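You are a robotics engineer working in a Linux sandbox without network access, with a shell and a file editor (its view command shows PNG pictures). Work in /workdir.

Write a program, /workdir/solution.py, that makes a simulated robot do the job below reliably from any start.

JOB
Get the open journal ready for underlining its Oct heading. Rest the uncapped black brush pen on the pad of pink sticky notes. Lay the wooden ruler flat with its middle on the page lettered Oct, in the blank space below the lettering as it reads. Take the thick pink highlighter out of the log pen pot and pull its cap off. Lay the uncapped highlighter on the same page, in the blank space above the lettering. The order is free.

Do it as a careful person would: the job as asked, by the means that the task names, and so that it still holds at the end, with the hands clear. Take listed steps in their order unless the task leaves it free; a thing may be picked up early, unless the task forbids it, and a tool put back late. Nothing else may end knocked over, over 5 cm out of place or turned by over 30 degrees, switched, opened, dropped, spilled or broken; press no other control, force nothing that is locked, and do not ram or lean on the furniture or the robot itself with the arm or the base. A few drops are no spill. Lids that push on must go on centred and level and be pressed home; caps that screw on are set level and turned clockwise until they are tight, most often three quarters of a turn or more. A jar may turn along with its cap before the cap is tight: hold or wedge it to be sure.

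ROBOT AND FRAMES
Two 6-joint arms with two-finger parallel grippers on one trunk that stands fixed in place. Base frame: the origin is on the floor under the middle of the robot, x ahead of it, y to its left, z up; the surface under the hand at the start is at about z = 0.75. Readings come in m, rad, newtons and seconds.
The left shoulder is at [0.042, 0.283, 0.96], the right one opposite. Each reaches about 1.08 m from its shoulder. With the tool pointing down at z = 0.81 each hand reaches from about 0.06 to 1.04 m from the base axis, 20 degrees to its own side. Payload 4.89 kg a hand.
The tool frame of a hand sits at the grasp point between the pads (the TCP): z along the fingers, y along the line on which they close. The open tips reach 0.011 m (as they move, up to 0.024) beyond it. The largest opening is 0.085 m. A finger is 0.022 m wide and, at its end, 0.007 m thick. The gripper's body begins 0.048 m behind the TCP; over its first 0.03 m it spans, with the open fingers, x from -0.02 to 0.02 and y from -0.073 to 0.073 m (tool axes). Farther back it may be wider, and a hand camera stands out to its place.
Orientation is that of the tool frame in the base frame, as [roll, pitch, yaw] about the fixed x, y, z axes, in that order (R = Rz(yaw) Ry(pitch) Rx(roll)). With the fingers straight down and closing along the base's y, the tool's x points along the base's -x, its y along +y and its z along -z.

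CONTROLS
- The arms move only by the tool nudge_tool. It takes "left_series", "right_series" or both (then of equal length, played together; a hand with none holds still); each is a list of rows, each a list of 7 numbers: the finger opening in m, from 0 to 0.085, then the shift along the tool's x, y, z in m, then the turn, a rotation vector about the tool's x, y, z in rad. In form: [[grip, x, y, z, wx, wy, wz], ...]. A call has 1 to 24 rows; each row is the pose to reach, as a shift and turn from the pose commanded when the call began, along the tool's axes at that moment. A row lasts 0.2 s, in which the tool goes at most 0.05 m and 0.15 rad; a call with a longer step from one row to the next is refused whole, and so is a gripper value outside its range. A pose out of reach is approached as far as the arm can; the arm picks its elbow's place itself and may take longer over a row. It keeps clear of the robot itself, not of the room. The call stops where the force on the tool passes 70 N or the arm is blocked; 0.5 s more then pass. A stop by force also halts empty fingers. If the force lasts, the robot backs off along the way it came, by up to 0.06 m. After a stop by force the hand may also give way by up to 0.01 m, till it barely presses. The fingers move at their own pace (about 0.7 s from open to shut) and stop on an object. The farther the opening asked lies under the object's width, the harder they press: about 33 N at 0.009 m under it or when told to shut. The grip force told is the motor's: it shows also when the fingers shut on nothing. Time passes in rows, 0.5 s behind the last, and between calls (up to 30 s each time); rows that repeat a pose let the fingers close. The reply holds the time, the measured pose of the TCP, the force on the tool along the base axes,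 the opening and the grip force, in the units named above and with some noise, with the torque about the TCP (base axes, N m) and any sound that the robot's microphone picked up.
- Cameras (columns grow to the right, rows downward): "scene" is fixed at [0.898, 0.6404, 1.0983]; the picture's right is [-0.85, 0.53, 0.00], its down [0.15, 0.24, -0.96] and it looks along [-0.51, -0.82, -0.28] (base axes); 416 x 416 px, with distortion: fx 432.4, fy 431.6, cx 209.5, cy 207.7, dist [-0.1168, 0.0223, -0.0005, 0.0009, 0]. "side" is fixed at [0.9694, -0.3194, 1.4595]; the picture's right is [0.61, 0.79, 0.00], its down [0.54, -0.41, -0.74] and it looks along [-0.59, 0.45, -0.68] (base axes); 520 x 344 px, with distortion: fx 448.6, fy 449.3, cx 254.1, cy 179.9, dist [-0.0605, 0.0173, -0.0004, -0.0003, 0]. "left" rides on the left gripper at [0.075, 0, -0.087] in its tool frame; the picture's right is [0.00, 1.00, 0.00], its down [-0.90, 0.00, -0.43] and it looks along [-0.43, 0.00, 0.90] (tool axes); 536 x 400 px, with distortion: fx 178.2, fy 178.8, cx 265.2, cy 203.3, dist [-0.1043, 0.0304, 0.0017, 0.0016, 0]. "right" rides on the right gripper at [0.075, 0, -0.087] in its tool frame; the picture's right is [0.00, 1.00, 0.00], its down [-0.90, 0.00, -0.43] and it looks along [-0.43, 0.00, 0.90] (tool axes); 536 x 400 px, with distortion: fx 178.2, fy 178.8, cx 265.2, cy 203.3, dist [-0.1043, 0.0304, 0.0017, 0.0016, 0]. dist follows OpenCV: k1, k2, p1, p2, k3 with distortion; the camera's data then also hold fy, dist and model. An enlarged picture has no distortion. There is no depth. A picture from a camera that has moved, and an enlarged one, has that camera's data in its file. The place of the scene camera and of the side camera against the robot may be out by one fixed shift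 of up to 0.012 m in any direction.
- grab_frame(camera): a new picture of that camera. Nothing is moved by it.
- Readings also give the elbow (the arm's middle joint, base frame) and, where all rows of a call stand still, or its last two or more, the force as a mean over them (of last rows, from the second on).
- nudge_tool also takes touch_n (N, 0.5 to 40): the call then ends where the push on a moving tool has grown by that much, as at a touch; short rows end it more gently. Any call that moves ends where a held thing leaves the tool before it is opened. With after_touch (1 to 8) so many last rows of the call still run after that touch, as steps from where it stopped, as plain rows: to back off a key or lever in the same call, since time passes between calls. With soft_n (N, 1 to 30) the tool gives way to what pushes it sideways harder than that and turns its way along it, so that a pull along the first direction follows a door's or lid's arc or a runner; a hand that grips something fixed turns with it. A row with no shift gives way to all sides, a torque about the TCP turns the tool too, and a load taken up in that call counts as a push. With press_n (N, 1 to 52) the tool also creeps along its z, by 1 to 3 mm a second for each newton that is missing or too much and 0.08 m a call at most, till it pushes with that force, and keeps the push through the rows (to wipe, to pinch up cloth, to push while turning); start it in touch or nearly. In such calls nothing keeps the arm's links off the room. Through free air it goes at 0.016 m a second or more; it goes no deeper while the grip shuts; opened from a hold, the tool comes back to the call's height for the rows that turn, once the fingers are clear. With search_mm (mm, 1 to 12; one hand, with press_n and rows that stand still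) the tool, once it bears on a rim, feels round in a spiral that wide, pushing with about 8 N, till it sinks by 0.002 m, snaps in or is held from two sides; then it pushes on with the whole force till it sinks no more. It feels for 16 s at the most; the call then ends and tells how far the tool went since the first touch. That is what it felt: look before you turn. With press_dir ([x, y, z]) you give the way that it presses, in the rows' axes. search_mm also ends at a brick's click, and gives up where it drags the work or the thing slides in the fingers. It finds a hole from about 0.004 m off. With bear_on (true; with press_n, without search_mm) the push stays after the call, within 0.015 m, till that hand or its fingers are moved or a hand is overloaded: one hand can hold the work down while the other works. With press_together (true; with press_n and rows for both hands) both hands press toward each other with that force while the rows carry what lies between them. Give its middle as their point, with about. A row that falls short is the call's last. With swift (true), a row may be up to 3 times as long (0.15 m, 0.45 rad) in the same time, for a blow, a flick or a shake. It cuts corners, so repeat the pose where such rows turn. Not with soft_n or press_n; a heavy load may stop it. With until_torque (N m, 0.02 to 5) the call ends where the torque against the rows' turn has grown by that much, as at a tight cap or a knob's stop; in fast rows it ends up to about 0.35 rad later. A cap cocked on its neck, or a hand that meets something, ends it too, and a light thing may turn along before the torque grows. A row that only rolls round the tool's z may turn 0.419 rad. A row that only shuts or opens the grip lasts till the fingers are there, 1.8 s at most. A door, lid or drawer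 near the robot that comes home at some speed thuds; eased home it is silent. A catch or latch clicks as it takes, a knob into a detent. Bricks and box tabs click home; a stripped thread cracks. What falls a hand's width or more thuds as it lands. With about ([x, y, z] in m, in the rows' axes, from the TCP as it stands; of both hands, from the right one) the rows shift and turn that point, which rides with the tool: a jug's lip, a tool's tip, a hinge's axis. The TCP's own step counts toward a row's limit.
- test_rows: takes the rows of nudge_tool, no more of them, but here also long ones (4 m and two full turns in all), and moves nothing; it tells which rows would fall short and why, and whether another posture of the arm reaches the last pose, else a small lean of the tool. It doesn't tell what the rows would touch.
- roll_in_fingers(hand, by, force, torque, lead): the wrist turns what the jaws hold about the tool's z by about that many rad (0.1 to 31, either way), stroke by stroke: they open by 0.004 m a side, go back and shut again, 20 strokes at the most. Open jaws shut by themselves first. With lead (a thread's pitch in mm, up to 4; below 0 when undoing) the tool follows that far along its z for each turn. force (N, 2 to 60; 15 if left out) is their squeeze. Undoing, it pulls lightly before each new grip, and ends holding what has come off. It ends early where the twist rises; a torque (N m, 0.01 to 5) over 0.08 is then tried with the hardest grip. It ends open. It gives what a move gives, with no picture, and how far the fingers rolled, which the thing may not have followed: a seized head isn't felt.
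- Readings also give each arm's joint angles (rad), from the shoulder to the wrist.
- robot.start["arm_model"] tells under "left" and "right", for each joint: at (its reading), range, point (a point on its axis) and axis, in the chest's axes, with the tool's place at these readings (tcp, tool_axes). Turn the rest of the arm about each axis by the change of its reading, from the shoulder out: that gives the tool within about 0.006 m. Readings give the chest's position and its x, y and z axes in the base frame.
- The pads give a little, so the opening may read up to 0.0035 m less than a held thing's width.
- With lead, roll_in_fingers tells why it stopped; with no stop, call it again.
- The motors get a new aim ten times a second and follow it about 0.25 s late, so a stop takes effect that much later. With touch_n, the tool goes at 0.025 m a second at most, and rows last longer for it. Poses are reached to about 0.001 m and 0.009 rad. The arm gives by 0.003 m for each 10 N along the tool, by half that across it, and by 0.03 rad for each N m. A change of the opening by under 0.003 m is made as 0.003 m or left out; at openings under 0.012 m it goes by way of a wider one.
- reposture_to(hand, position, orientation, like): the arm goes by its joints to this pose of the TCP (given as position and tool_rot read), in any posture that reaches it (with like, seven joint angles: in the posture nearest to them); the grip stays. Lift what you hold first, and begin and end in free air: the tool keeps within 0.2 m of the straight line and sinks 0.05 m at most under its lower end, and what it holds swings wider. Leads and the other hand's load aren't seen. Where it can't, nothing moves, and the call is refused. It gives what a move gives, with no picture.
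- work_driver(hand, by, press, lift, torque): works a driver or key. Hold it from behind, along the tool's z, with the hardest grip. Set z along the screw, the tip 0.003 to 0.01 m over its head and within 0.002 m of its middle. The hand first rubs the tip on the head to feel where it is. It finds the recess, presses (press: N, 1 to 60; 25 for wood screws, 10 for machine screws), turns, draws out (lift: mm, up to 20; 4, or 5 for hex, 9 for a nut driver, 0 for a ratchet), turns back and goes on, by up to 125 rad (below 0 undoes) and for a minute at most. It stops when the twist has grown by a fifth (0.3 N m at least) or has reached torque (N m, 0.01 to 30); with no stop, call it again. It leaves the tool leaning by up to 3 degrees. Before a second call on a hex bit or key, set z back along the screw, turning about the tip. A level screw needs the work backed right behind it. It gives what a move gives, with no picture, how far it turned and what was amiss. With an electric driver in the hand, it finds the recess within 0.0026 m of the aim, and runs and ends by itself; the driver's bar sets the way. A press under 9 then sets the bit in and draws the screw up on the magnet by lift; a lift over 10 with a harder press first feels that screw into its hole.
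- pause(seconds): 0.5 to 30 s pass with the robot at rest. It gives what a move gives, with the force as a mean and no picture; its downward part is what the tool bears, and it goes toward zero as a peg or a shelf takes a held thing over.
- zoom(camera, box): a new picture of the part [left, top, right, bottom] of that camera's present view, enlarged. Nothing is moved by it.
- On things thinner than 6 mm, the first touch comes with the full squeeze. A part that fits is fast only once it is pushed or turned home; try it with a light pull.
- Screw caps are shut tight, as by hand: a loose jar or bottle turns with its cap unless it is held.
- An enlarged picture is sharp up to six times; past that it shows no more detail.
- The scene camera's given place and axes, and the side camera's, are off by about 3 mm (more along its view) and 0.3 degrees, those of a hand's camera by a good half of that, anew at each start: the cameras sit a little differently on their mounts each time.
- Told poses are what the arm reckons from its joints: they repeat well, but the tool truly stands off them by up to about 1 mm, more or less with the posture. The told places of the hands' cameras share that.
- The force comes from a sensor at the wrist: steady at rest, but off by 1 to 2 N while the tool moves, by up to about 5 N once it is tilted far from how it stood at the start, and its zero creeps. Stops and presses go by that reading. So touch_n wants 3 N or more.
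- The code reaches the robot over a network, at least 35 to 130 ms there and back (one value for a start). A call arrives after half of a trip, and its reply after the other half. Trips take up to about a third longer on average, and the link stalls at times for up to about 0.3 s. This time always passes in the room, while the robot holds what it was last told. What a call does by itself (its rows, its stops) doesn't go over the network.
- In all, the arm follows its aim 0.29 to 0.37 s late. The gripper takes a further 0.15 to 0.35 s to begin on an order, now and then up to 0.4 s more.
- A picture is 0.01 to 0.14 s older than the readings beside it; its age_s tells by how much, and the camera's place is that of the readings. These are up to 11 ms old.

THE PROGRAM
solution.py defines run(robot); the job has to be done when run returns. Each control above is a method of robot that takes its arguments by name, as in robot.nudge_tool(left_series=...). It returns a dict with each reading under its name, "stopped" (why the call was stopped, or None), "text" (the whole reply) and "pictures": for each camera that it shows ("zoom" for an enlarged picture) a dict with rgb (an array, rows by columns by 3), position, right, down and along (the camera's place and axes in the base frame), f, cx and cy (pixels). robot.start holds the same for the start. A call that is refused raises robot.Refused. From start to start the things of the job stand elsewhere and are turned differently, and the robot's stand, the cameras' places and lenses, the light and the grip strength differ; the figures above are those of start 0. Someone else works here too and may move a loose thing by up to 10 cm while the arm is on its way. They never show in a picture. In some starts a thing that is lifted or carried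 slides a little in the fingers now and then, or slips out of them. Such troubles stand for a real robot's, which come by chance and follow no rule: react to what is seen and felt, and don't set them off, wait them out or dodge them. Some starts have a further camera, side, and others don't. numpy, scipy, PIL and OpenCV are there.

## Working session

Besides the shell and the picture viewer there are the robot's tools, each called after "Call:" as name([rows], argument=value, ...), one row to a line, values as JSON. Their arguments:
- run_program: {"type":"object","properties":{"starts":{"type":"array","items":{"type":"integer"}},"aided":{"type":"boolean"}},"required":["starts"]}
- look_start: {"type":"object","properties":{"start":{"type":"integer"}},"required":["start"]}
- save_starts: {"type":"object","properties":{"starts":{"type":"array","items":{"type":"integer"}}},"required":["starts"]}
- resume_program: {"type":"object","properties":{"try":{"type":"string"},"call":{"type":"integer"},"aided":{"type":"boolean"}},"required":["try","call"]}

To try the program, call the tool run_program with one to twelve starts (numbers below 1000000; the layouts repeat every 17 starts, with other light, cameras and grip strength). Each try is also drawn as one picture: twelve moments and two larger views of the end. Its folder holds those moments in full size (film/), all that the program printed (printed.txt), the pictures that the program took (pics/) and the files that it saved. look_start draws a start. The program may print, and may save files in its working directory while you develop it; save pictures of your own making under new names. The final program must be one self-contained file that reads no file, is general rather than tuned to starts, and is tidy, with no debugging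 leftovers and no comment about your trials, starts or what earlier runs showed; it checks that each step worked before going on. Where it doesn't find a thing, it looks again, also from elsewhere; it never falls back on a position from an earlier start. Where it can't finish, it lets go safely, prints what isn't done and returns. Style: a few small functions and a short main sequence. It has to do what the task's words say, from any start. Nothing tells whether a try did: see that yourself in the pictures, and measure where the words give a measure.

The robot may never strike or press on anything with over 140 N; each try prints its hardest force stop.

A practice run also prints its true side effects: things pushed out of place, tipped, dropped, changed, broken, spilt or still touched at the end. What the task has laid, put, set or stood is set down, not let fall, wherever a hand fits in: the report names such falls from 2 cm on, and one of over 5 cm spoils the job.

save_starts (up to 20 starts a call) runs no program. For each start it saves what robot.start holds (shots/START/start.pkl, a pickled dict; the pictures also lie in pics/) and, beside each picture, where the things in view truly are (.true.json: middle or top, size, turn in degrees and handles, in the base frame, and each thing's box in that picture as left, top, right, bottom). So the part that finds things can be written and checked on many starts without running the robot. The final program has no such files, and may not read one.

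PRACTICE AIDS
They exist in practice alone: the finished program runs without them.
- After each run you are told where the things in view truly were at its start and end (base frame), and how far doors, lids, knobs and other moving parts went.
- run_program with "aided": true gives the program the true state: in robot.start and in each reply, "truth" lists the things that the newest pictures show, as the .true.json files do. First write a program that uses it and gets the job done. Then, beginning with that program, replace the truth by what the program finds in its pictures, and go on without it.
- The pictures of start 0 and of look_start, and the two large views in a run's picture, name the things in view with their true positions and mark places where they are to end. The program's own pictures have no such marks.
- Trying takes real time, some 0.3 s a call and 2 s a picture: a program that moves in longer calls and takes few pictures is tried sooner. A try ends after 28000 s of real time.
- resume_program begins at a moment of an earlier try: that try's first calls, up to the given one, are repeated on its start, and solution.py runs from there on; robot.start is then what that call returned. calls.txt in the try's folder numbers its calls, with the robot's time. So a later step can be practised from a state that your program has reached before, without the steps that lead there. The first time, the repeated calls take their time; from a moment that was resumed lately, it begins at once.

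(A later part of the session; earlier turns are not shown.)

```bash
cd /workdir; ls; ls dev runs; wc dev/main.py; cat dev/main.py
```

```text
dev
pics
runs
shots
solution.py
start0
dev:
build.sh
geo.py
head.py
lib0.py
m0.png
m1.png
m2.png
main.py
mech1.py
mech2.py
mont.py
o1.txt
o2.txt
offline.py
truth.py
v.png
wrap.py

runs:
002_start0
003_start0
004_start1
004_start2
004_start3
004_start4
004_start5
004_start6
004_start7
004_start8
005_start1
005_start3
005_start6
006_start4
006_start7
006_start8
007_start4
  703  3741 29976 dev/main.py
"""Gets the journal ready: pen on the pink pad, ruler below Oct, uncapped highlighter above it.

Everything is found with the hand cameras. Two kinds of vector are used throughout:
  spot: [x, y, heading] of a thing that lies on the desk
  pose: [x, y, z, lean about x, lean about y, yaw] of a hand; no lean means fingers down
"""
from collections import namedtuple

import cv2
import numpy as np
from numpy.linalg import norm
from scipy import ndimage
from scipy.optimize import minimize
from scipy.spatial.transform import Rotation

DESK = 0.75
PAGE = DESK + 0.007
PAD_TOP = DESK + 0.010
POT_RIM = DESK + 0.064

# Heights of the TCP.
CARRY = DESK + 0.056
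HOVER = DESK + 0.12
TRAVEL = DESK + 0.21
LOOK = DESK + 0.32

HANDS = ("left", "right")
PARK = {"left": [0.42, 0.45, LOOK, 0, 0, 0], "right": [0.42, -0.45, LOOK, 0, 0, 0]}
CAMERA_BEHIND = 0.075
UNSEEN = 0.3  # what a colour map reads outside the picture and behind the fingers
QUARTER = np.pi / 2

# From the middle of the open journal, as it reads: (up the page, to the left).
BELOW_LETTERING = (-0.063, -0.07)
ABOVE_LETTERING = (0.073, -0.07)
CAP_TO_BARREL = 0.065  # from the top of the cap to the middle of the barrel


class NotDone(Exception):
    """A step could not be finished."""


# ---------------------------------------------------------------- geometry

def offset(spot, ahead, left=0.0, turn=0.0):
    """The spot that lies so far ahead and to the left of another."""
    c, s = np.cos(spot[2]), np.sin(spot[2])
    return np.array([spot[0] + c * ahead - s * left, spot[1] + s * ahead + c * left, spot[2] + turn])


def within(spot, goal, along, across):
    """Whether spot is that close to goal, along and across the goal's heading."""
    gap = offset([0, 0, -goal[2]], *(spot[:2] - goal[:2]))
    return abs(gap[0]) < along and abs(gap[1]) < across


def facing(spot, heading):
    """The spot, turned end for end if that brings it nearer to the heading."""
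    return np.r_[spot[:2], heading + (spot[2] - heading + QUARTER) % np.pi - QUARTER]


def over(spot, z):
    return np.array([spot[0], spot[1], z, 0, 0, spot[2]])


def shifted(pose, shift):
    return pose + np.r_[shift, 0, 0, 0]


def tool_axes(pose):
    """The tool's x, y and z in the base frame, as rows."""
    turn = Rotation.from_rotvec([pose[3], pose[4], 0]) * Rotation.from_euler("z", pose[5])
    return (turn.as_matrix() * [-1, 1, -1]).T


def lean_along(up):
    """The lean that tips the vertical onto a direction."""
    across = np.array([-up[1], up[0]])
    return across * np.arctan2(norm(across), up[2]) / max(norm(across), 1e-9)


def tip_reach(opening):
    """How far the fingertips stand beyond the TCP."""
    return np.interp(opening, [0.016, 0.025, 0.034, 0.046, 0.06, 0.085],
                     [0.024, 0.0238, 0.0231, 0.0216, 0.0188, 0.011])


def grid(centre, reach, step):
    ticks = np.arange(-reach, reach + step / 2, step)
    return np.stack(np.meshgrid(centre[0] + ticks, centre[1] + ticks, indexing="ij"), -1)


def level(z):
    """The horizontal plane at z, as a map from xy to points."""
    return lambda xy: np.insert(xy, 2, z, axis=-1)


# ---------------------------------------------------------------- colours, each as a map from 0 to 1

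def ramp(value, zero, one):
    return np.clip((value - zero) / (one - zero), 0, 1)


def tones(rgb):
    """Log brightness, and red and blue against green, which exposure changes little."""
    r, g, b = cv2.split(np.log(cv2.GaussianBlur(rgb.astype(np.float32), (0, 0), 0.7) + 4))
    return r, r - g, b - g


def pink(rgb):
    _, red, blue = tones(rgb)
    return ramp(red + blue, 0.05, 0.3)


def deep_pink(rgb):
    _, red, blue = tones(rgb)
    return ramp(red + blue, 0.1, 0.65) * ramp(blue, -0.12, 0.0)


def black(rgb):
    bright = tones(rgb)[0]
    around = cv2.morphologyEx(bright, cv2.MORPH_CLOSE, np.ones((25, 25)))
    return ramp(around - bright, 0.3, 0.8)


def white(rgb):
    bright, red, blue = tones(rgb)
    return ramp(blue, -0.35, -0.12) * ramp(red, 0.25, 0.12) * ramp(bright, 4.3, 4.7)


def pale_wood(rgb):
    _, red, blue = tones(rgb)
    return ramp(blue, -0.8, -0.3) * ramp(red - blue, 0.12, 0.25) * (1 - black(rgb))


def bare_desk(rgb):
    blue = cv2.blur(tones(rgb)[2], (3, 3))
    return ramp(abs(blue - np.median(blue)), 0.25, 0.15) * (1 - black(rgb))


def ink(rgb):
    darkest = cv2.blur(rgb.min(axis=2), (2, 2))
    return ramp(cv2.morphologyEx(darkest, cv2.MORPH_BLACKHAT, np.ones((25, 25))) / 255, 0.08, 0.3)


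# length and width of the outline, the height it is seen at, and the contrast it needs
Thing = namedtuple("Thing", "name colour length width z contrast")
JOURNAL = Thing("journal", white, 0.284, 0.212, PAGE + 0.002, 0.4)
PAD = Thing("pad of sticky notes", pink, 0.076, 0.076, PAD_TOP, 0.55)
PEN = Thing("brush pen", black, 0.14, 0.011, DESK + 0.011, 0.36)
RULER = Thing("ruler", pale_wood, 0.312, 0.034, DESK + 0.005, 0.24)
MARKER = Thing("highlighter", deep_pink, 0.118, 0.016, DESK + 0.012, 0.4)
LYING_CAP = Thing("highlighter's cap", deep_pink, 0.03, 0.017, DESK + 0.009, 0.45)
STANDING_CAP = Thing("highlighter's cap", deep_pink, 0.016, 0.016, DESK + 0.032, 0.45)


# ---------------------------------------------------------------- reading pictures

def reader(picture, colour):
    """A function that tells how much of the colour the picture shows at points in the room."""
    values = colour(picture["rgb"])
    k1, k2, p1, p2, k3 = picture.get("dist", np.zeros(5))

    def read(points):
        ray = points - picture["position"]
        depth = np.maximum(ray @ picture["along"], 1e-3)
        x, y = ray @ picture["right"] / depth, ray @ picture["down"] / depth
        r = x * x + y * y
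        u = picture["f"] * (x * k + 2 * p1 * x * y + p2 * (r + 2 * x * x))
        v = picture.get("fy", picture["f"]) * (y * k + p1 * (r + 2 * y * y) + 2 * p2 * x * y)
        seen = ndimage.map_coordinates(values, [v + picture["cy"], u + picture["cx"]], order=1, cval=UNSEEN)
        return np.where(y < 0.05, seen, UNSEEN)

    return read


def outline(length, width):
    """Points just inside and outside a rectangle, and weights that sum them to its contrast."""
    points, weights = [], []
    for depth in np.array([-1, -0.6, -0.25, 0.25, 0.6, 1]) * min(0.008, 0.45 * width):
        for side in (-1, 1):
            points += [(t * length, side * (width / 2 - depth)) for t in np.linspace(-0.47, 0.47, 36)]
            points += [(side * (length / 2 - depth), t * width) for t in np.linspace(-0.35, 0.35, 12)]
            weights += [np.sign(depth)] * 48
    return np.array(points), 2 * np.array(weights) / len(weights)


def turned(points, angle):
    c, s = np.cos(angle), np.sin(angle)
    return points @ [[c, s], [-s, c]]


def climb(score, guess, steps):
    """The best score near a guess, and where it is."""
    simplex = np.vstack([guess, guess + np.diag(steps)])
    best = minimize(lambda v: -score(v), guess, method="Nelder-Mead", options={"initial_simplex": simplex})
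    return -best.fun, best.x


def match(picture, thing, centre, reach, plane=None):
    """The contrast and spot of the best fit of a thing's outline within reach of centre."""
    step = 0.003
    plane = plane or level(thing.z)
    read = reader(picture, thing.colour)
    points, weights = outline(thing.length, thing.width)
    rim = int(norm(points, axis=1).max() / step) + 2
    places = grid(centre, reach + rim * step, step)
    view = read(plane(places)).astype(np.float32)
    fits = []
    for heading in np.linspace(-QUARTER, QUARTER, 12 + int(300 * thing.length), endpoint=False):
        kernel = np.zeros((2 * rim + 1, 2 * rim + 1), np.float32)
        np.add.at(kernel, tuple(np.rint(turned(points, heading).T / step).astype(int) + rim), weights)
        _, peak, _, (column, row) = cv2.minMaxLoc(cv2.filter2D(view, -1, kernel)[rim:-rim, rim:-rim])
        fits.append((peak, *places[row + rim, column + rim], heading))
    return climb(lambda spot: weights @ read(plane(spot[:2] + turned(points, spot[2]))),
                 np.array(max(fits)[1:]), [0.002, 0.002, 0.003 / thing.length])


def colour_at(picture, colour, spot, length, width, z):
    """The mean of a colour over a level rectangle."""
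    patch = turned(grid((0, 0), 0.5, 0.025) * [length, width], spot[2]) + spot[:2]
    return reader(picture, colour)(level(z)(patch)).mean()


def raised_pink(pictures, centre, reach):
    """The middle of the largest body above the pot's rim that is pink in both pictures, or None."""
    places = grid(centre, reach, 0.004)
    cells = np.array([level(z)(places) for z in np.arange(POT_RIM + 0.006, POT_RIM + 0.07, 0.004)])
    filled = np.all([reader(picture, deep_pink)(cells) > 0.6 for picture in pictures], axis=0)
    labels, count = ndimage.label(ndimage.binary_dilation(filled, iterations=2))
    bodies = [cells[filled & (labels == n + 1)] for n in range(count)]
    bodies = [body for body in bodies if len(body) > 40 and np.ptp(body[:, 2]) > 0.025]
    return max(bodies, key=len).mean(axis=0) if bodies else None


def match_upright(pictures, middle):
    """The contrast, and the top and lean, of the highlighter's upper part seen from two sides."""
    reads = [reader(picture, deep_pink) for picture in pictures]
    downward = np.linspace(0.004, 0.066, 24)[:, None, None]
    outward = np.array([-3.5, -2, -0.8, 0.8, 2, 3.5])[:, None] / 1000
    weights = -np.sign(outward[:, 0]) / 3

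    def score(rod):
        top, down = rod[:3], tool_axes(np.r_[rod, 0])[2]
        total = 0
        for picture, read in zip(pictures, reads):
            side = np.cross(down, top - picture["position"])
            side /= norm(side)
            far = np.cross(side, down)
            for edge in (side, -side):
                total += 0.4 * read(top + downward * down + (0.0083 + outward) * edge).mean(axis=0) @ weights
            total += 0.2 * read(top + 0.0075 * far + outward * (far - down) * 0.7) @ weights
        return total / len(pictures)

    rods = [np.r_[middle - rise * tool_axes(np.r_[middle, lean, 0])[2], lean]
            for lean in grid((0, 0), 0.7, 0.1).reshape(-1, 2) for rise in (0.022, 0.032)]
    rod = max(rods, key=score)
    for _ in range(2):
        contrast, rod = climb(score, rod, [0.003, 0.003, 0.004, 0.06, 0.06])
    return contrast, rod


# ---------------------------------------------------------------- the robot

class Rig:
    """The two arms and their cameras, and where each thing was last known to be."""

    def __init__(self, robot):
        self.robot = robot
        self.state = robot.start
        self.opening = dict.fromkeys(HANDS, 0.085)
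        self.last = {}
        self.views = []
        self.reading = None

    def pose(self, hand):
        axes = Rotation.from_euler("xyz", self.state[f"{hand}_tool_rot"]).as_matrix().T
        lean = lean_along(-axes[2])
        ahead = Rotation.from_rotvec([*lean, 0]).inv().apply(-axes[0])
        return np.r_[self.state[f"{hand}_position"], lean, np.arctan2(ahead[1], ahead[0])]

    def spot(self, hand):
        return self.pose(hand)[[0, 1, 5]]

    def holds(self, hand):
        return self.state[f"{hand}_gripper_width"] > self.opening[hand] + 0.005

    def row(self, hand, pose):
        now = self.pose(hand)
        turn = Rotation.from_matrix(tool_axes(now) @ tool_axes(pose).T).as_rotvec()
        return np.r_[self.opening[hand], tool_axes(now) @ (pose - now)[:3], turn].tolist()

    def move(self, goals, step=0.04, **options):
        """Straight to the poses, by step per row; False if the move was stopped."""
        while True:
            gaps = np.array([goal - self.pose(hand) for hand, goal in goals.items()])
            turns = norm(gaps[:, 3:5], axis=1) + abs(gaps[:, 5])
            count = int(max(norm(gaps[:, :3], axis=1).max(), turns.max() / 3) / step) + 1
            for hand, goal in goals.items():
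                path = np.linspace(self.pose(hand), goal, count + 1)[1:19]
                options[f"{hand}_series"] = [self.row(hand, pose) for pose in path]
            self.state = self.robot.nudge_tool(**options)
            if self.state["stopped"] or len(path) == count:
                return not self.state["stopped"]

    def to_height(self, hand, z, step=0.02, **options):
        pose = self.pose(hand)
        return self.move({hand: shifted(pose, [0, 0, z - pose[2]])}, step, **options)

    def lower(self, hand, z):
        """Gently down to z or to a touch; an early touch is felt for a second time."""
        for _ in range(2):
            self.to_height(hand, z, 0.003, touch_n=3.5)
            if self.pose(hand)[2] < z + 0.012:
                return

    def grip(self, hand, opening):
        self.opening[hand] = max(opening, 0.0)
        self.state = self.robot.nudge_tool(**{f"{hand}_series": [[self.opening[hand]] + [0.0] * 6]})

    def travel(self, goals, opening=0.06):
        """Empty hands go to their poses above all that is on the desk; a hand with none parks."""
        goals = {hand: np.array(goals.get(hand, PARK[hand]), float) for hand in HANDS}
        for hand in HANDS:
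            if self.pose(hand)[2] < TRAVEL - 0.01:
                self.to_height(hand, TRAVEL, 0.03)
        self.opening = dict.fromkeys(HANDS, opening)
        high = {hand: shifted(goal, [0, 0, max(TRAVEL - goal[2], 0)]) for hand, goal in goals.items()}
        low = {hand: goal for hand, goal in goals.items() if goal[2] < TRAVEL}
        if not (self.move(high) and (not low or self.move(low, 0.02))):
            raise NotDone(f"an arm was {self.state['stopped']}")

    def picture(self, hand):
        return self.robot.grab_frame(camera=hand)["pictures"][hand]

    def look_down(self, place, z=LOOK):
        """An enlarged picture from straight above a place."""
        hand = "left" if place[1] > 0 else "right"
        self.travel({hand: [place[0] + CAMERA_BEHIND, place[1], z, 0, 0, 0]})
        lens = self.robot.start["pictures"][hand]
        box = np.array([-0.82, -1.12, 0.82, 0.08]) * lens["f"] + [lens["cx"], lens["cy"]] * 2
        return self.robot.zoom(camera=hand, box=[max(int(edge), 0) for edge in box])["pictures"]["zoom"]

    def look_from_both_sides(self, x, y, z, apart):
        self.travel({"left": [x, y + apart / 2, z, 0, 0, 0], "right": [x, y - apart / 2, z, 0, 0, 0]})
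        return [self.picture(hand) for hand in HANDS]

    def surveys(self):
        """Pairs of pictures of the whole desk: the last ones, then new ones from other places."""
        if self.views:
            yield self.views
        for y, z in ((0.0, LOOK + 0.05), (0.12, LOOK), (-0.12, LOOK)):
< truncated lines 399-409 >
...s():
        fits = [match(picture, thing, (0.53, picture["position"][1]), 0.36) for pair in views for picture in pair]
        for _, spot in sorted(fits, key=lambda fit: -fit[0])[:2]:
            yield spot


def find(rig, thing):
    """The spot of a lying thing, measured from straight above."""
    for guess in guesses(rig, thing):
        for _ in range(2):
            contrast, spot = match(rig.look_down(guess), thing, guess, 0.12)
            if contrast > thing.contrast and norm(spot[:2] - guess[:2]) < 0.03:
                rig.last[thing] = spot
                return spot
            if contrast < 0.7 * thing.contrast:
                break
            guess = spot
    raise NotDone(f"the {thing.name} was not found")


def find_space(rig, space):
    """The spot of a blank space on the Oct page, headed along the lettering.

    Oct is on the right-hand page, the only one that is blank at its top and foot; that tells
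    which way up the journal reads.
    """
    middle = offset(find(rig, JOURNAL), 0, turn=QUARTER)
    if rig.reading is None:
        picture = rig.look_down(middle, TRAVEL + 0.03)
        rig.reading = min((middle[2], middle[2] + np.pi), key=lambda up: sum(
            colour_at(picture, ink, offset(facing(middle, up), *blank), 0.04, 0.11, PAGE)
            for blank in (BELOW_LETTERING, ABOVE_LETTERING)))
    return offset(facing(middle, rig.reading), *space, turn=-QUARTER)


def find_in_pot(rig):
    """The top and lean of the highlighter where it stands in the pot, or None."""
    for views in rig.surveys():
        for rough in (raised_pink(pair, (0.55, 0), 0.42) for pair in views[::-1]):
            for _ in range(2):
                if rough is None:
                    break
                pair = rig.look_from_both_sides(rough[0] - 0.005, rough[1], DESK + 0.27, 0.3)
                aimed, rough = rough, raised_pink(pair, rough, 0.15)
                if rough is not None and norm(rough[:2] - aimed[:2]) < 0.015:
                    contrast, rod = match_upright(pair, rough)
                    if contrast > 0.4:
                        return rod
    return None


def find_free_spot(rig):
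    """A place in front of the robot with bare desk all round it."""
    centre = np.array([0.42, 0.03])
    places = grid(centre, 0.3, 0.003)
    bare = reader(rig.look_down(centre), bare_desk)(level(DESK)(places)) > 0.5
    room = np.minimum(ndimage.distance_transform_edt(ndimage.median_filter(bare, 3)) * 0.003, 0.14)
    gaps = abs(places - centre)
    merit = np.where((gaps < [0.06, 0.15]).all(axis=2), room - 0.1 * norm(gaps, axis=2), -1)
    return np.r_[places.reshape(-1, 2)[merit.argmax()], -QUARTER]


def find_dark_ring(rig, spot, distance):
    """The spot headed to the end that shows the cap's dark rim, and whether either end does."""
    picture = rig.look_down(spot, HOVER + 0.03)
    ends = [facing(spot, heading) for heading in (-QUARTER, QUARTER)]
    darkness = [max(colour_at(picture, black, offset(end, distance + slide), 0.002, 0.008, MARKER.z + 0.005)
                    for slide in np.arange(-0.007, 0.0075, 0.001)) for end in ends]
    return ends[np.argmax(darkness)], max(darkness) > 0.35


def cap_stands(rig):
    """Whether the cap stands on end where it was last."""
    place = rig.last[LYING_CAP]
    for _ in range(2):
        picture = rig.look_down(place, TRAVEL)
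        standing, place = match(picture, STANDING_CAP, place, 0.04)
    return standing > max(STANDING_CAP.contrast, match(picture, LYING_CAP, place, 0.02)[0])


# ---------------------------------------------------------------- handling things

def pick(rig, hand, thing, spot, along=0.0):
    """Grips a lying thing from above, so far along from its middle; False if that failed."""
    opening = thing.width + 0.018
    rig.travel({hand: over(spot, HOVER)}, opening)
    contrast, seen = match(rig.picture(hand), thing, spot, 0.02)
    seen = facing(seen, spot[2])
    if contrast < 0.4 * thing.contrast or not within(seen, spot, 0.02, 0.01) or abs(seen[2] - spot[2]) > 0.2:
        return False
    rig.move({hand: over(offset((spot + seen) / 2, along), CARRY)}, 0.005, touch_n=5)
    rig.lower(hand, DESK + tip_reach(opening) - 0.008)
    # The tips grow longer as they close, and must end just clear of the surface.
    rig.to_height(hand, rig.pose(hand)[2] + tip_reach(thing.width) - tip_reach(opening) + 0.0003)
    rig.grip(hand, thing.width - 0.012)
    return rig.holds(hand)


def carry(rig, hand, thing, poses):
    """Takes what the hand holds through the poses; False as soon as it is lost."""
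    for pose in poses:
        arrived = rig.move({hand: pose}, 0.02)
        rig.last[thing] = rig.spot(hand)
        if not rig.holds(hand):
            return False
        if not arrived:
            raise NotDone(f"carrying the {thing.name}, the arm was {rig.state['stopped']}")
    return True


def set_down(rig, hand, surface):
    """Lowers what the hand holds and lets it settle between the fingers; False if it fell."""
    width = rig.state[f"{hand}_gripper_width"]
    rig.lower(hand, surface + tip_reach(width) + 0.001)
    held = rig.holds(hand)
    rig.grip(hand, width + 0.004)
    rig.grip(hand, width + 0.018)
    rig.to_height(hand, max(HOVER, rig.pose(hand)[2]), 0.012)
    return held


def transfer(rig, thing, spot, way, surface, along=0.0, height=CARRY):
    """Moves a lying thing through the spots of a way and lays it at the last; False on a miss or slip."""
    hand = "left" if spot[1] + way[-1][1] > 0 else "right"
    spot = facing(spot, 0)
    if not pick(rig, hand, thing, spot, along):
        return False
    spots = [spot]
    for goal in way:
        spots.append(facing(goal, np.clip(spots[-1][2], -0.9, 0.9)))
    poses = [over(offset(goal, along), height) for goal in spots]
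    return carry(rig, hand, thing, poses) and set_down(rig, hand, surface)


def grip_places(count, shift):
    """Where along a thing to grip in each attempt: mostly its middle, at times beside it."""
    return np.resize([0, 0, 0, shift, -shift], count)


def draw_from_pot(rig, rod):
    """The right hand takes the highlighter by its cap and draws it out along its length."""
    pose = np.r_[rod, facing([0, 0, np.arctan2(-rod[3], rod[4])], 0)[2]]
    down = tool_axes(pose)[2]
    rig.travel({"right": shifted(pose, -0.06 * down)}, 0.045)
    rig.last[MARKER] = rig.spot("right")
    body = rod[:3] + np.linspace(0.01, 0.06, 20)[:, None] * down
    if reader(rig.picture("right"), deep_pink)(body).mean() < 0.55:
        return False
    if not rig.move({"right": pose}, 0.005, touch_n=4):
        return False
    rig.grip("right", 0)
    return carry(rig, "right", MARKER, [shifted(pose, 0.075 * down / down[2])])


def meeting_poses(spot):
    """Both hands leaning apart over a spot: the right one along the cap, the left across the barrel."""
    middle = [spot[0], spot[1], DESK + 0.07]
    left, right = np.r_[middle, -QUARTER / 2, 0, -QUARTER], np.r_[middle, QUARTER / 2, 0, 0]
    return shifted(left, -0.014 * tool_axes(left)[2]), shifted(right, -CAP_TO_BARREL * tool_axes(right)[2])


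def take_barrel(rig, left):
    """The left hand grips the barrel that sticks out of the right; False if there is none."""
    x, y, z = tool_axes(left)
    rig.grip("left", 0.055)
    rig.move({"left": shifted(left, -0.09 * z)})
    barrel = MARKER._replace(length=0.124)
    contrast, seen = match(rig.picture("left"), barrel, (0, 0), 0.025,
                           lambda xy: left[:3] + 0.014 * z + xy @ [-x, y])
    ahead, aside, turn = offset(facing(seen, 0), barrel.length / 2 - CAP_TO_BARREL)
    if contrast < 0.5 * MARKER.contrast or abs(turn) > 0.6:
        return False
    pose = left + np.r_[aside * y - ahead * x, 0, 0, turn]
    rig.move({"left": shifted(pose, -0.04 * z)}, 0.02)
    rig.move({"left": pose}, 0.005, touch_n=5)
    rig.grip("left", 0)
    return True


def take_cap(rig, right):
    """The right hand grips the cap that sticks out of the left."""
    rig.grip("right", 0.045)
    rig.move({"right": shifted(right, -0.05 * tool_axes(right)[2])})
    rig.move({"right": right}, 0.005, touch_n=5)
    rig.grip("right", 0)


def pull_apart(rig):
    """The right hand pulls along the barrel; True if each hand then holds its part."""
    if all(map(rig.holds, HANDS)):
        rig.move({"right": shifted(rig.pose("right"), -0.05 * tool_axes(rig.pose("left"))[0])}, 0.003)
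    return all(map(rig.holds, HANDS))


def uncap_from_pot(rig, rod, free):
    left, right = meeting_poses(free)
    if draw_from_pot(rig, rod) and carry(rig, "right", MARKER, [over([*right[:2], 0], TRAVEL - 0.02), right]):
        for _ in range(3):
            if not (rig.holds("right") and take_barrel(rig, left)) or pull_apart(rig):
                break
            if rig.holds("right"):
                rig.grip("left", 0.055)
                rig.move({"left": shifted(left, -0.09 * tool_axes(left)[2])}, 0.02)
                rig.move({"right": right}, 0.02)


def uncap_from_desk(rig, free, along):
    """Picks up a highlighter that has fallen, and pulls its cap off if that is still on."""
    spot, capped = find_dark_ring(rig, find(rig, MARKER), 0.031)
    left, right = meeting_poses(free)
    if not capped:
        if pick(rig, "left", MARKER, facing(spot, 0), along):
            carry(rig, "left", MARKER, [over(rig.spot("left"), HOVER), over(free, HOVER)])
    elif not within(spot, free, 0.03, 0.03) or abs(spot[2] - free[2]) > 0.5:
        if pick(rig, "left", MARKER, facing(spot, 0), along):
            goal = facing(free, -np.cos(spot[2]))
            if carry(rig, "left", MARKER, [over(rig.spot("left"), HOVER), over(goal, HOVER)]):
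                set_down(rig, "left", DESK)
    elif pick(rig, "left", MARKER, spot) and carry(rig, "left", MARKER, [over(spot, left[2]), left]):
        take_cap(rig, right)
        pull_apart(rig)


def tip_cap_upright(rig, spot):
    """Takes the lying cap with a leaning hand and turns it a quarter, onto its open end."""
    aside = np.array([np.sin(spot[2]), -np.cos(spot[2])])
    yaw = spot[2] - np.pi
    before = np.r_[spot[:2], DESK + 0.0085, 0.87 * aside, yaw]
    after = np.r_[spot[:2], DESK + 0.016, (0.87 - QUARTER) * aside, yaw]
    before, after = (shifted(pose, [0, 0, 0.02] - 0.02 * tool_axes(pose)[2]) for pose in (before, after))
    rig.travel({"right": before}, 0.036)
    rig.lower("right", before[2] - 0.026)
    rig.to_height("right", rig.pose("right")[2] + 0.001)
    rig.grip("right", 0)
    if carry(rig, "right", LYING_CAP, [before, after]):
        rig.lower("right", after[2] - 0.026)
        rig.grip("right", 0.022)
    rig.grip("right", 0.04)


# ---------------------------------------------------------------- the steps
# Each step looks first, acts until it sees its result, and tells whether it had to act.

def rest_pen(rig):
    fell = False
    for attempt, along in enumerate(grip_places(10, 0.05)):
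        pad, pen = find(rig, PAD), find(rig, PEN)
        if within(pen, pad, 0.02, 0.02) and not fell:
            return attempt > 0
        # The pen is longer than the pad, so it is laid with its side to the ruler.
        ruler = rig.last[RULER] if RULER in rig.last else find(rig, RULER)
        gap = min((offset(ruler, t * RULER.length)[:2] - pad[:2] for t in np.linspace(-0.5, 0.5, 30)), key=norm)
        goal = np.r_[pad[:2], np.arctan2(gap[1], gap[0]) + QUARTER if norm(gap) < 0.13 else pen[2]]
        fell = not transfer(rig, PEN, pen, [np.r_[pad[:2], pen[2]], goal], PAD_TOP, along)
    raise NotDone("the pen does not stay on the pad")


def lay_ruler(rig):
    fell = False
    for attempt, along in enumerate(grip_places(20, 0.07)):
        # Toward the page's outer edge, the ruler weighs less on the arched page opposite.
        goal = offset(find_space(rig, BELOW_LETTERING), 0.028)
        ruler = find(rig, RULER)
        if within(ruler, goal, 0.018, 0.014) and abs(np.sin(ruler[2] - goal[2])) < 0.15 and not fell:
            return attempt > 0
        # It crosses the journal's edge aslant: right beside that edge, it could not be gripped.
        aslant = offset(goal, 0, turn=-0.45)
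        fell = not transfer(rig, RULER, ruler, [np.r_[ruler[:2], aslant[2]], aslant, goal], PAGE + 0.001, along)
    raise NotDone("the ruler does not stay below the lettering")


def lay_highlighter(rig):
    laid = LYING_CAP in rig.last
    for attempt, along in enumerate(grip_places(12, 0.02)):
        goal = find_space(rig, ABOVE_LETTERING)
        if laid:
            spot, capped = find_dark_ring(rig, find(rig, MARKER), 0.031)
            if within(spot, goal, 0.018, 0.016) and not capped:
                return attempt > 0
        free = find_free_spot(rig)
        rig.last.setdefault(LYING_CAP, free)
        rod = None if laid else find_in_pot(rig)
        if rod is None:
            uncap_from_desk(rig, free, along)
        else:
            uncap_from_pot(rig, rod, free)
        laid = put_parts_down(rig, goal, free)
    raise NotDone("the highlighter does not lie uncapped above the lettering")


def put_parts_down(rig, goal, free):
    """The left hand lays the barrel at goal, the right stands the cap at free; True if the barrel was laid."""
    way = [over(facing(offset(goal, 0, -0.12), -1), CARRY + 0.01), over(facing(goal, -1), CARRY)]
    laid = rig.holds("left") and carry(rig, "left", MARKER, way) and set_down(rig, "left", PAGE)
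    if rig.holds("right"):
        rig.to_height("left", TRAVEL)
        rig.move({"left": np.array(PARK["left"])})
        if carry(rig, "right", LYING_CAP, [over([*free[:2], 0], rig.pose("right")[2])]):
            set_down(rig, "right", DESK)
    return laid


def stand_cap(rig):
    if LYING_CAP not in rig.last:
        return False
    for attempt in range(10):
        if cap_stands(rig):
            return attempt > 0
        spot, _ = find_dark_ring(rig, find(rig, LYING_CAP), 0.015)
        if attempt and abs(spot[2] - QUARTER) < 0.5 and within(spot, free, 0.04, 0.04):
            tip_cap_upright(rig, spot)
            continue
        free = find_free_spot(rig)
        if pick(rig, "right", LYING_CAP, facing(spot, 0)):
            way = [over(rig.spot("right"), CARRY), over(facing(free, np.cos(spot[2])), CARRY)]
            if carry(rig, "right", LYING_CAP, way):
                set_down(rig, "right", DESK)
    raise NotDone("the cap does not stand upright")


def let_go(rig):
    for hand in HANDS:
        if rig.holds(hand):
            set_down(rig, hand, DESK)


def run(robot):
    rig = Rig(robot)
    for _ in range(4):
        acted, problems = False, []
        for step in (rest_pen, lay_ruler, lay_highlighter, stand_cap):
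            try:
                acted |= step(rig)
            except (NotDone, robot.Refused) as problem:
                problems.append(f"{step.__name__}: {problem}")
                let_go(rig)
        if not acted:
            break
    rig.travel({})
    print("Not done: " + "; ".join(problems) if problems else "Done.")
```

```bash
cd /workdir; cat dev/wrap.py dev/build.sh dev/offline.py dev/truth.py dev/mont.py
```

```text
# ======== development wrapper
import pickle as _pk, time as _tm, traceback as _tb
np.set_printoptions(precision=4, suppress=True, linewidth=220)
_S = {'t': 0, 'n': 0, 'depth': 0, 'truth': {}}
_N = {'purple-ink brush pen': 'pen', 'sticky notes': 'pad', 'ruler': 'ruler', 'pink highlighter': 'hl', 'pink highlighter cap': 'cap', 'log pen pot': 'pot'}
def _log(*a):
    with open('log.txt', 'a') as f: print(f"{_S['t']:6.1f} #{_S['n']:03d}", ' ' * _S['depth'], *a, file=f)
class _W:
    def __init__(s, r): s.r = r; s.start = r.start; s.Refused = r.Refused
    def __getattr__(s, n):
        def call(**k):
            o = getattr(s.r, n)(**k); _S['n'] += 1; _S['t'] = o.get('time', _S['t'])
            if o['stopped'] and 'as much as was asked' not in o['stopped']: _log('STOP', o['stopped'][:90], o['left_position'], o['right_position'])
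            if o.get('heard'): _log('HEARD', o['heard'])
            if 'short' in o['text'] or 'reach' in o['text']: _log('TEXT', [l for l in o['text'].split('\n') if 'short' in l or 'reach' in l])
            for t in o.get('truth') or []:
                if t['name'] in _N: _S['truth'][_N[t['name']]] = (t['centre'], t['yaw'], t['tilt'])
            return o
        return call
def _f(a):
    if isinstance(a, Thing): return a.name
    if isinstance(a, (Rig, dict)) or callable(a): return ''
    if isinstance(a, (list, tuple)): return '(' + ' '.join(_f(b) for b in a) + ')'
    if isinstance(a, (float, np.floating)): return f'{a:.3f}'
    return str(a)
def _trace(name, args=True):
    fn = globals()[name]
    def w(*a, **k):
        _S['depth'] += 1
        try: r = fn(*a, **k)
        except Exception as e:
            _S['depth'] -= 1; _log(name, 'RAISED', repr(e)); raise
        _S['depth'] -= 1
        _log(name, _f(a if args is True else a[:args]), '->', _f(r), _S['truth'] if _S['truth'] and name in ('pick', 'set_down', 'pull_apart', 'take_barrel', 'draw_from_pot', 'tip_cap_upright') else '')
        return r
    w.__name__ = name
    globals()[name] = w
for _n in ('match', 'raised_pink', 'match_upright', 'find_space', 'find_free_spot', 'find_dark_ring', 'cap_stands', 'pick', 'set_down', 'draw_from_pot', 'take_barrel', 'take_cap', 'pull_apart', 'tip_cap_upright', 'rest_pen', 'lay_ruler', 'lay_highlighter', 'stand_cap'):
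    if _n in globals(): _trace(_n)
_trace('carry', 3)
_grip = Rig.grip
def _g(s, hand, opening):
    _grip(s, hand, opening)
    if s.holds(hand) or opening < 0.001: _log('grip', hand, s.state[hand + '_gripper_width'], s.state[hand + '_gripper_force'], s.state[hand + '_position'], s.state[hand + '_force'])
Rig.grip = _g
_run = run
def run(robot):
    try: _run(_W(robot))
    except Exception:
        _log(_tb.format_exc()); raise
    _log('cpu', _tm.process_time())
#!/bin/bash
# usage: build.sh [extra files]  -> solution.py = main + wrapper + extras
cd /workdir; cat dev/main.py dev/wrap.py "$@" > solution.py; python3 -c "import ast;ast.parse(open('solution.py').read())"
import sys,time
from truth import *
from main import *
np.set_printoptions(precision=3,suppress=True,linewidth=200)
res={}
for s in range(int(sys.argv[1]),int(sys.argv[2])):
    T=truth(s); d=start(s)
    tr={JOURNAL:np.add(T['october page foot space']['top'][:2],[0.063,0.07]),PAD:T['sticky notes']['centre'][:2],PEN:T['purple-ink brush pen']['centre'][:2],RULER:T['ruler']['centre'][:2]}
    for th,c in tr.items():
        fits=[match(d['pictures'][h],th,(0.53,d['pictures'][h]['position'][1]),0.36) for h in HANDS]
        sc,sp=max(fits,key=lambda f:f[0]); e=norm(sp[:2]-c)
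        res.setdefault(th.name,[]).append((sc,e))
        if e>0.02: print(s,th.name,round(sc,2),sp,c)
    pr=[d['pictures'][h] for h in HANDS]
for k,v in res.items():
    v=np.array(v); print(k,np.percentile(v[:,0],[0,5,50,100]),np.percentile(v[:,1],[50,90,100]))
import json,glob,pickle
def truth(s):
    T={}
    for f in sorted(glob.glob(f'/workdir/shots/{s}/pics/*.true.json')):
        for t in json.load(open(f))['things']:
            T.setdefault(t['name'],t)
    return T
def start(s): return pickle.load(open(f'/workdir/shots/{s}/start.pkl','rb'))
import sys
from PIL import Image, ImageDraw
def mont(files,out,cols=3,cell=(536,400),label=True):
    rows=(len(files)+cols-1)//cols
    W=Image.new('RGB',(cell[0]*cols,cell[1]*rows))
    for i,f in enumerate(files):
        im=Image.open(f).convert('RGB') if isinstance(f,str) else Image.fromarray(f)
        k=min(cell[0]/im.width,cell[1]/im.height)
        im=im.resize((int(im.width*k),int(im.height*k)),Image.LANCZOS)
        if label and isinstance(f,str): ImageDraw.Draw(im).text((2,2),'/'.join(f.split('/')[-3::2]),fill=(0,255,255))
        W.paste(im,(cell[0]*(i%cols),cell[1]*(i//cols)))
    W.save(out)
if __name__=='__main__':
    mont(sys.argv[3:],'/workdir/dev/v.png',int(sys.argv[1]),(int(sys.argv[2]),int(int(sys.argv[2])*0.746)))
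```

```bash
cd /workdir; sed -n 330,375p dev/main.py; python3 dev/mont.py 2 700 start0/pics/000_scene.png start0/pics/000_side.png start0/pics/000_left.png start0/pics/000_right.png; nproc
```

```text
        low = {hand: goal for hand, goal in goals.items() if goal[2] < TRAVEL}
        if not (self.move(high) and (not low or self.move(low, 0.02))):
            raise NotDone(f"an arm was {self.state['stopped']}")

    def picture(self, hand):
        return self.robot.grab_frame(camera=hand)["pictures"][hand]

    def look_down(self, place, z=LOOK):
        """An enlarged picture from straight above a place."""
        hand = "left" if place[1] > 0 else "right"
        self.travel({hand: [place[0] + CAMERA_BEHIND, place[1], z, 0, 0, 0]})
        lens = self.robot.start["pictures"][hand]
        box = np.array([-0.82, -1.12, 0.82, 0.08]) * lens["f"] + [lens["cx"], lens["cy"]] * 2
        return self.robot.zoom(camera=hand, box=[max(int(edge), 0) for edge in box])["pictures"]["zoom"]

    def look_from_both_sides(self, x, y, z, apart):
        self.travel({"left": [x, y + apart / 2, z, 0, 0, 0], "right": [x, y - apart / 2, z, 0, 0, 0]})
        return [self.picture(hand) for hand in HANDS]

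    def surveys(self):
        """Pairs of pictures of the whole desk: the last ones, then new ones from other places."""
        if self.views:
            yield self.views
        for y, z in ((0.0, LOOK + 0.05), (0.12, LOOK), (-0.12, LOOK)):
            self.views = [self.look_from_both_sides(x, y, z, 0.4) for x in (0.45, 0.74)]
            yield self.views


# ---------------------------------------------------------------- finding things

def guesses(rig, thing):
    """Places worth a close look: where the thing was last, then its best fits over the desk."""
    if thing in rig.last:
        yield rig.last[thing]
    for views in rig.surveys():
        fits = [match(picture, thing, (0.53, picture["position"][1]), 0.36) for pair in views for picture in pair]
        for _, spot in sorted(fits, key=lambda fit: -fit[0])[:2]:
            yield spot


def find(rig, thing):
    """The spot of a lying thing, measured from straight above."""
    for guess in guesses(rig, thing):
        for _ in range(2):
            contrast, spot = match(rig.look_down(guess), thing, guess, 0.12)
            if contrast > thing.contrast and norm(spot[:2] - guess[:2]) < 0.03:
2
```

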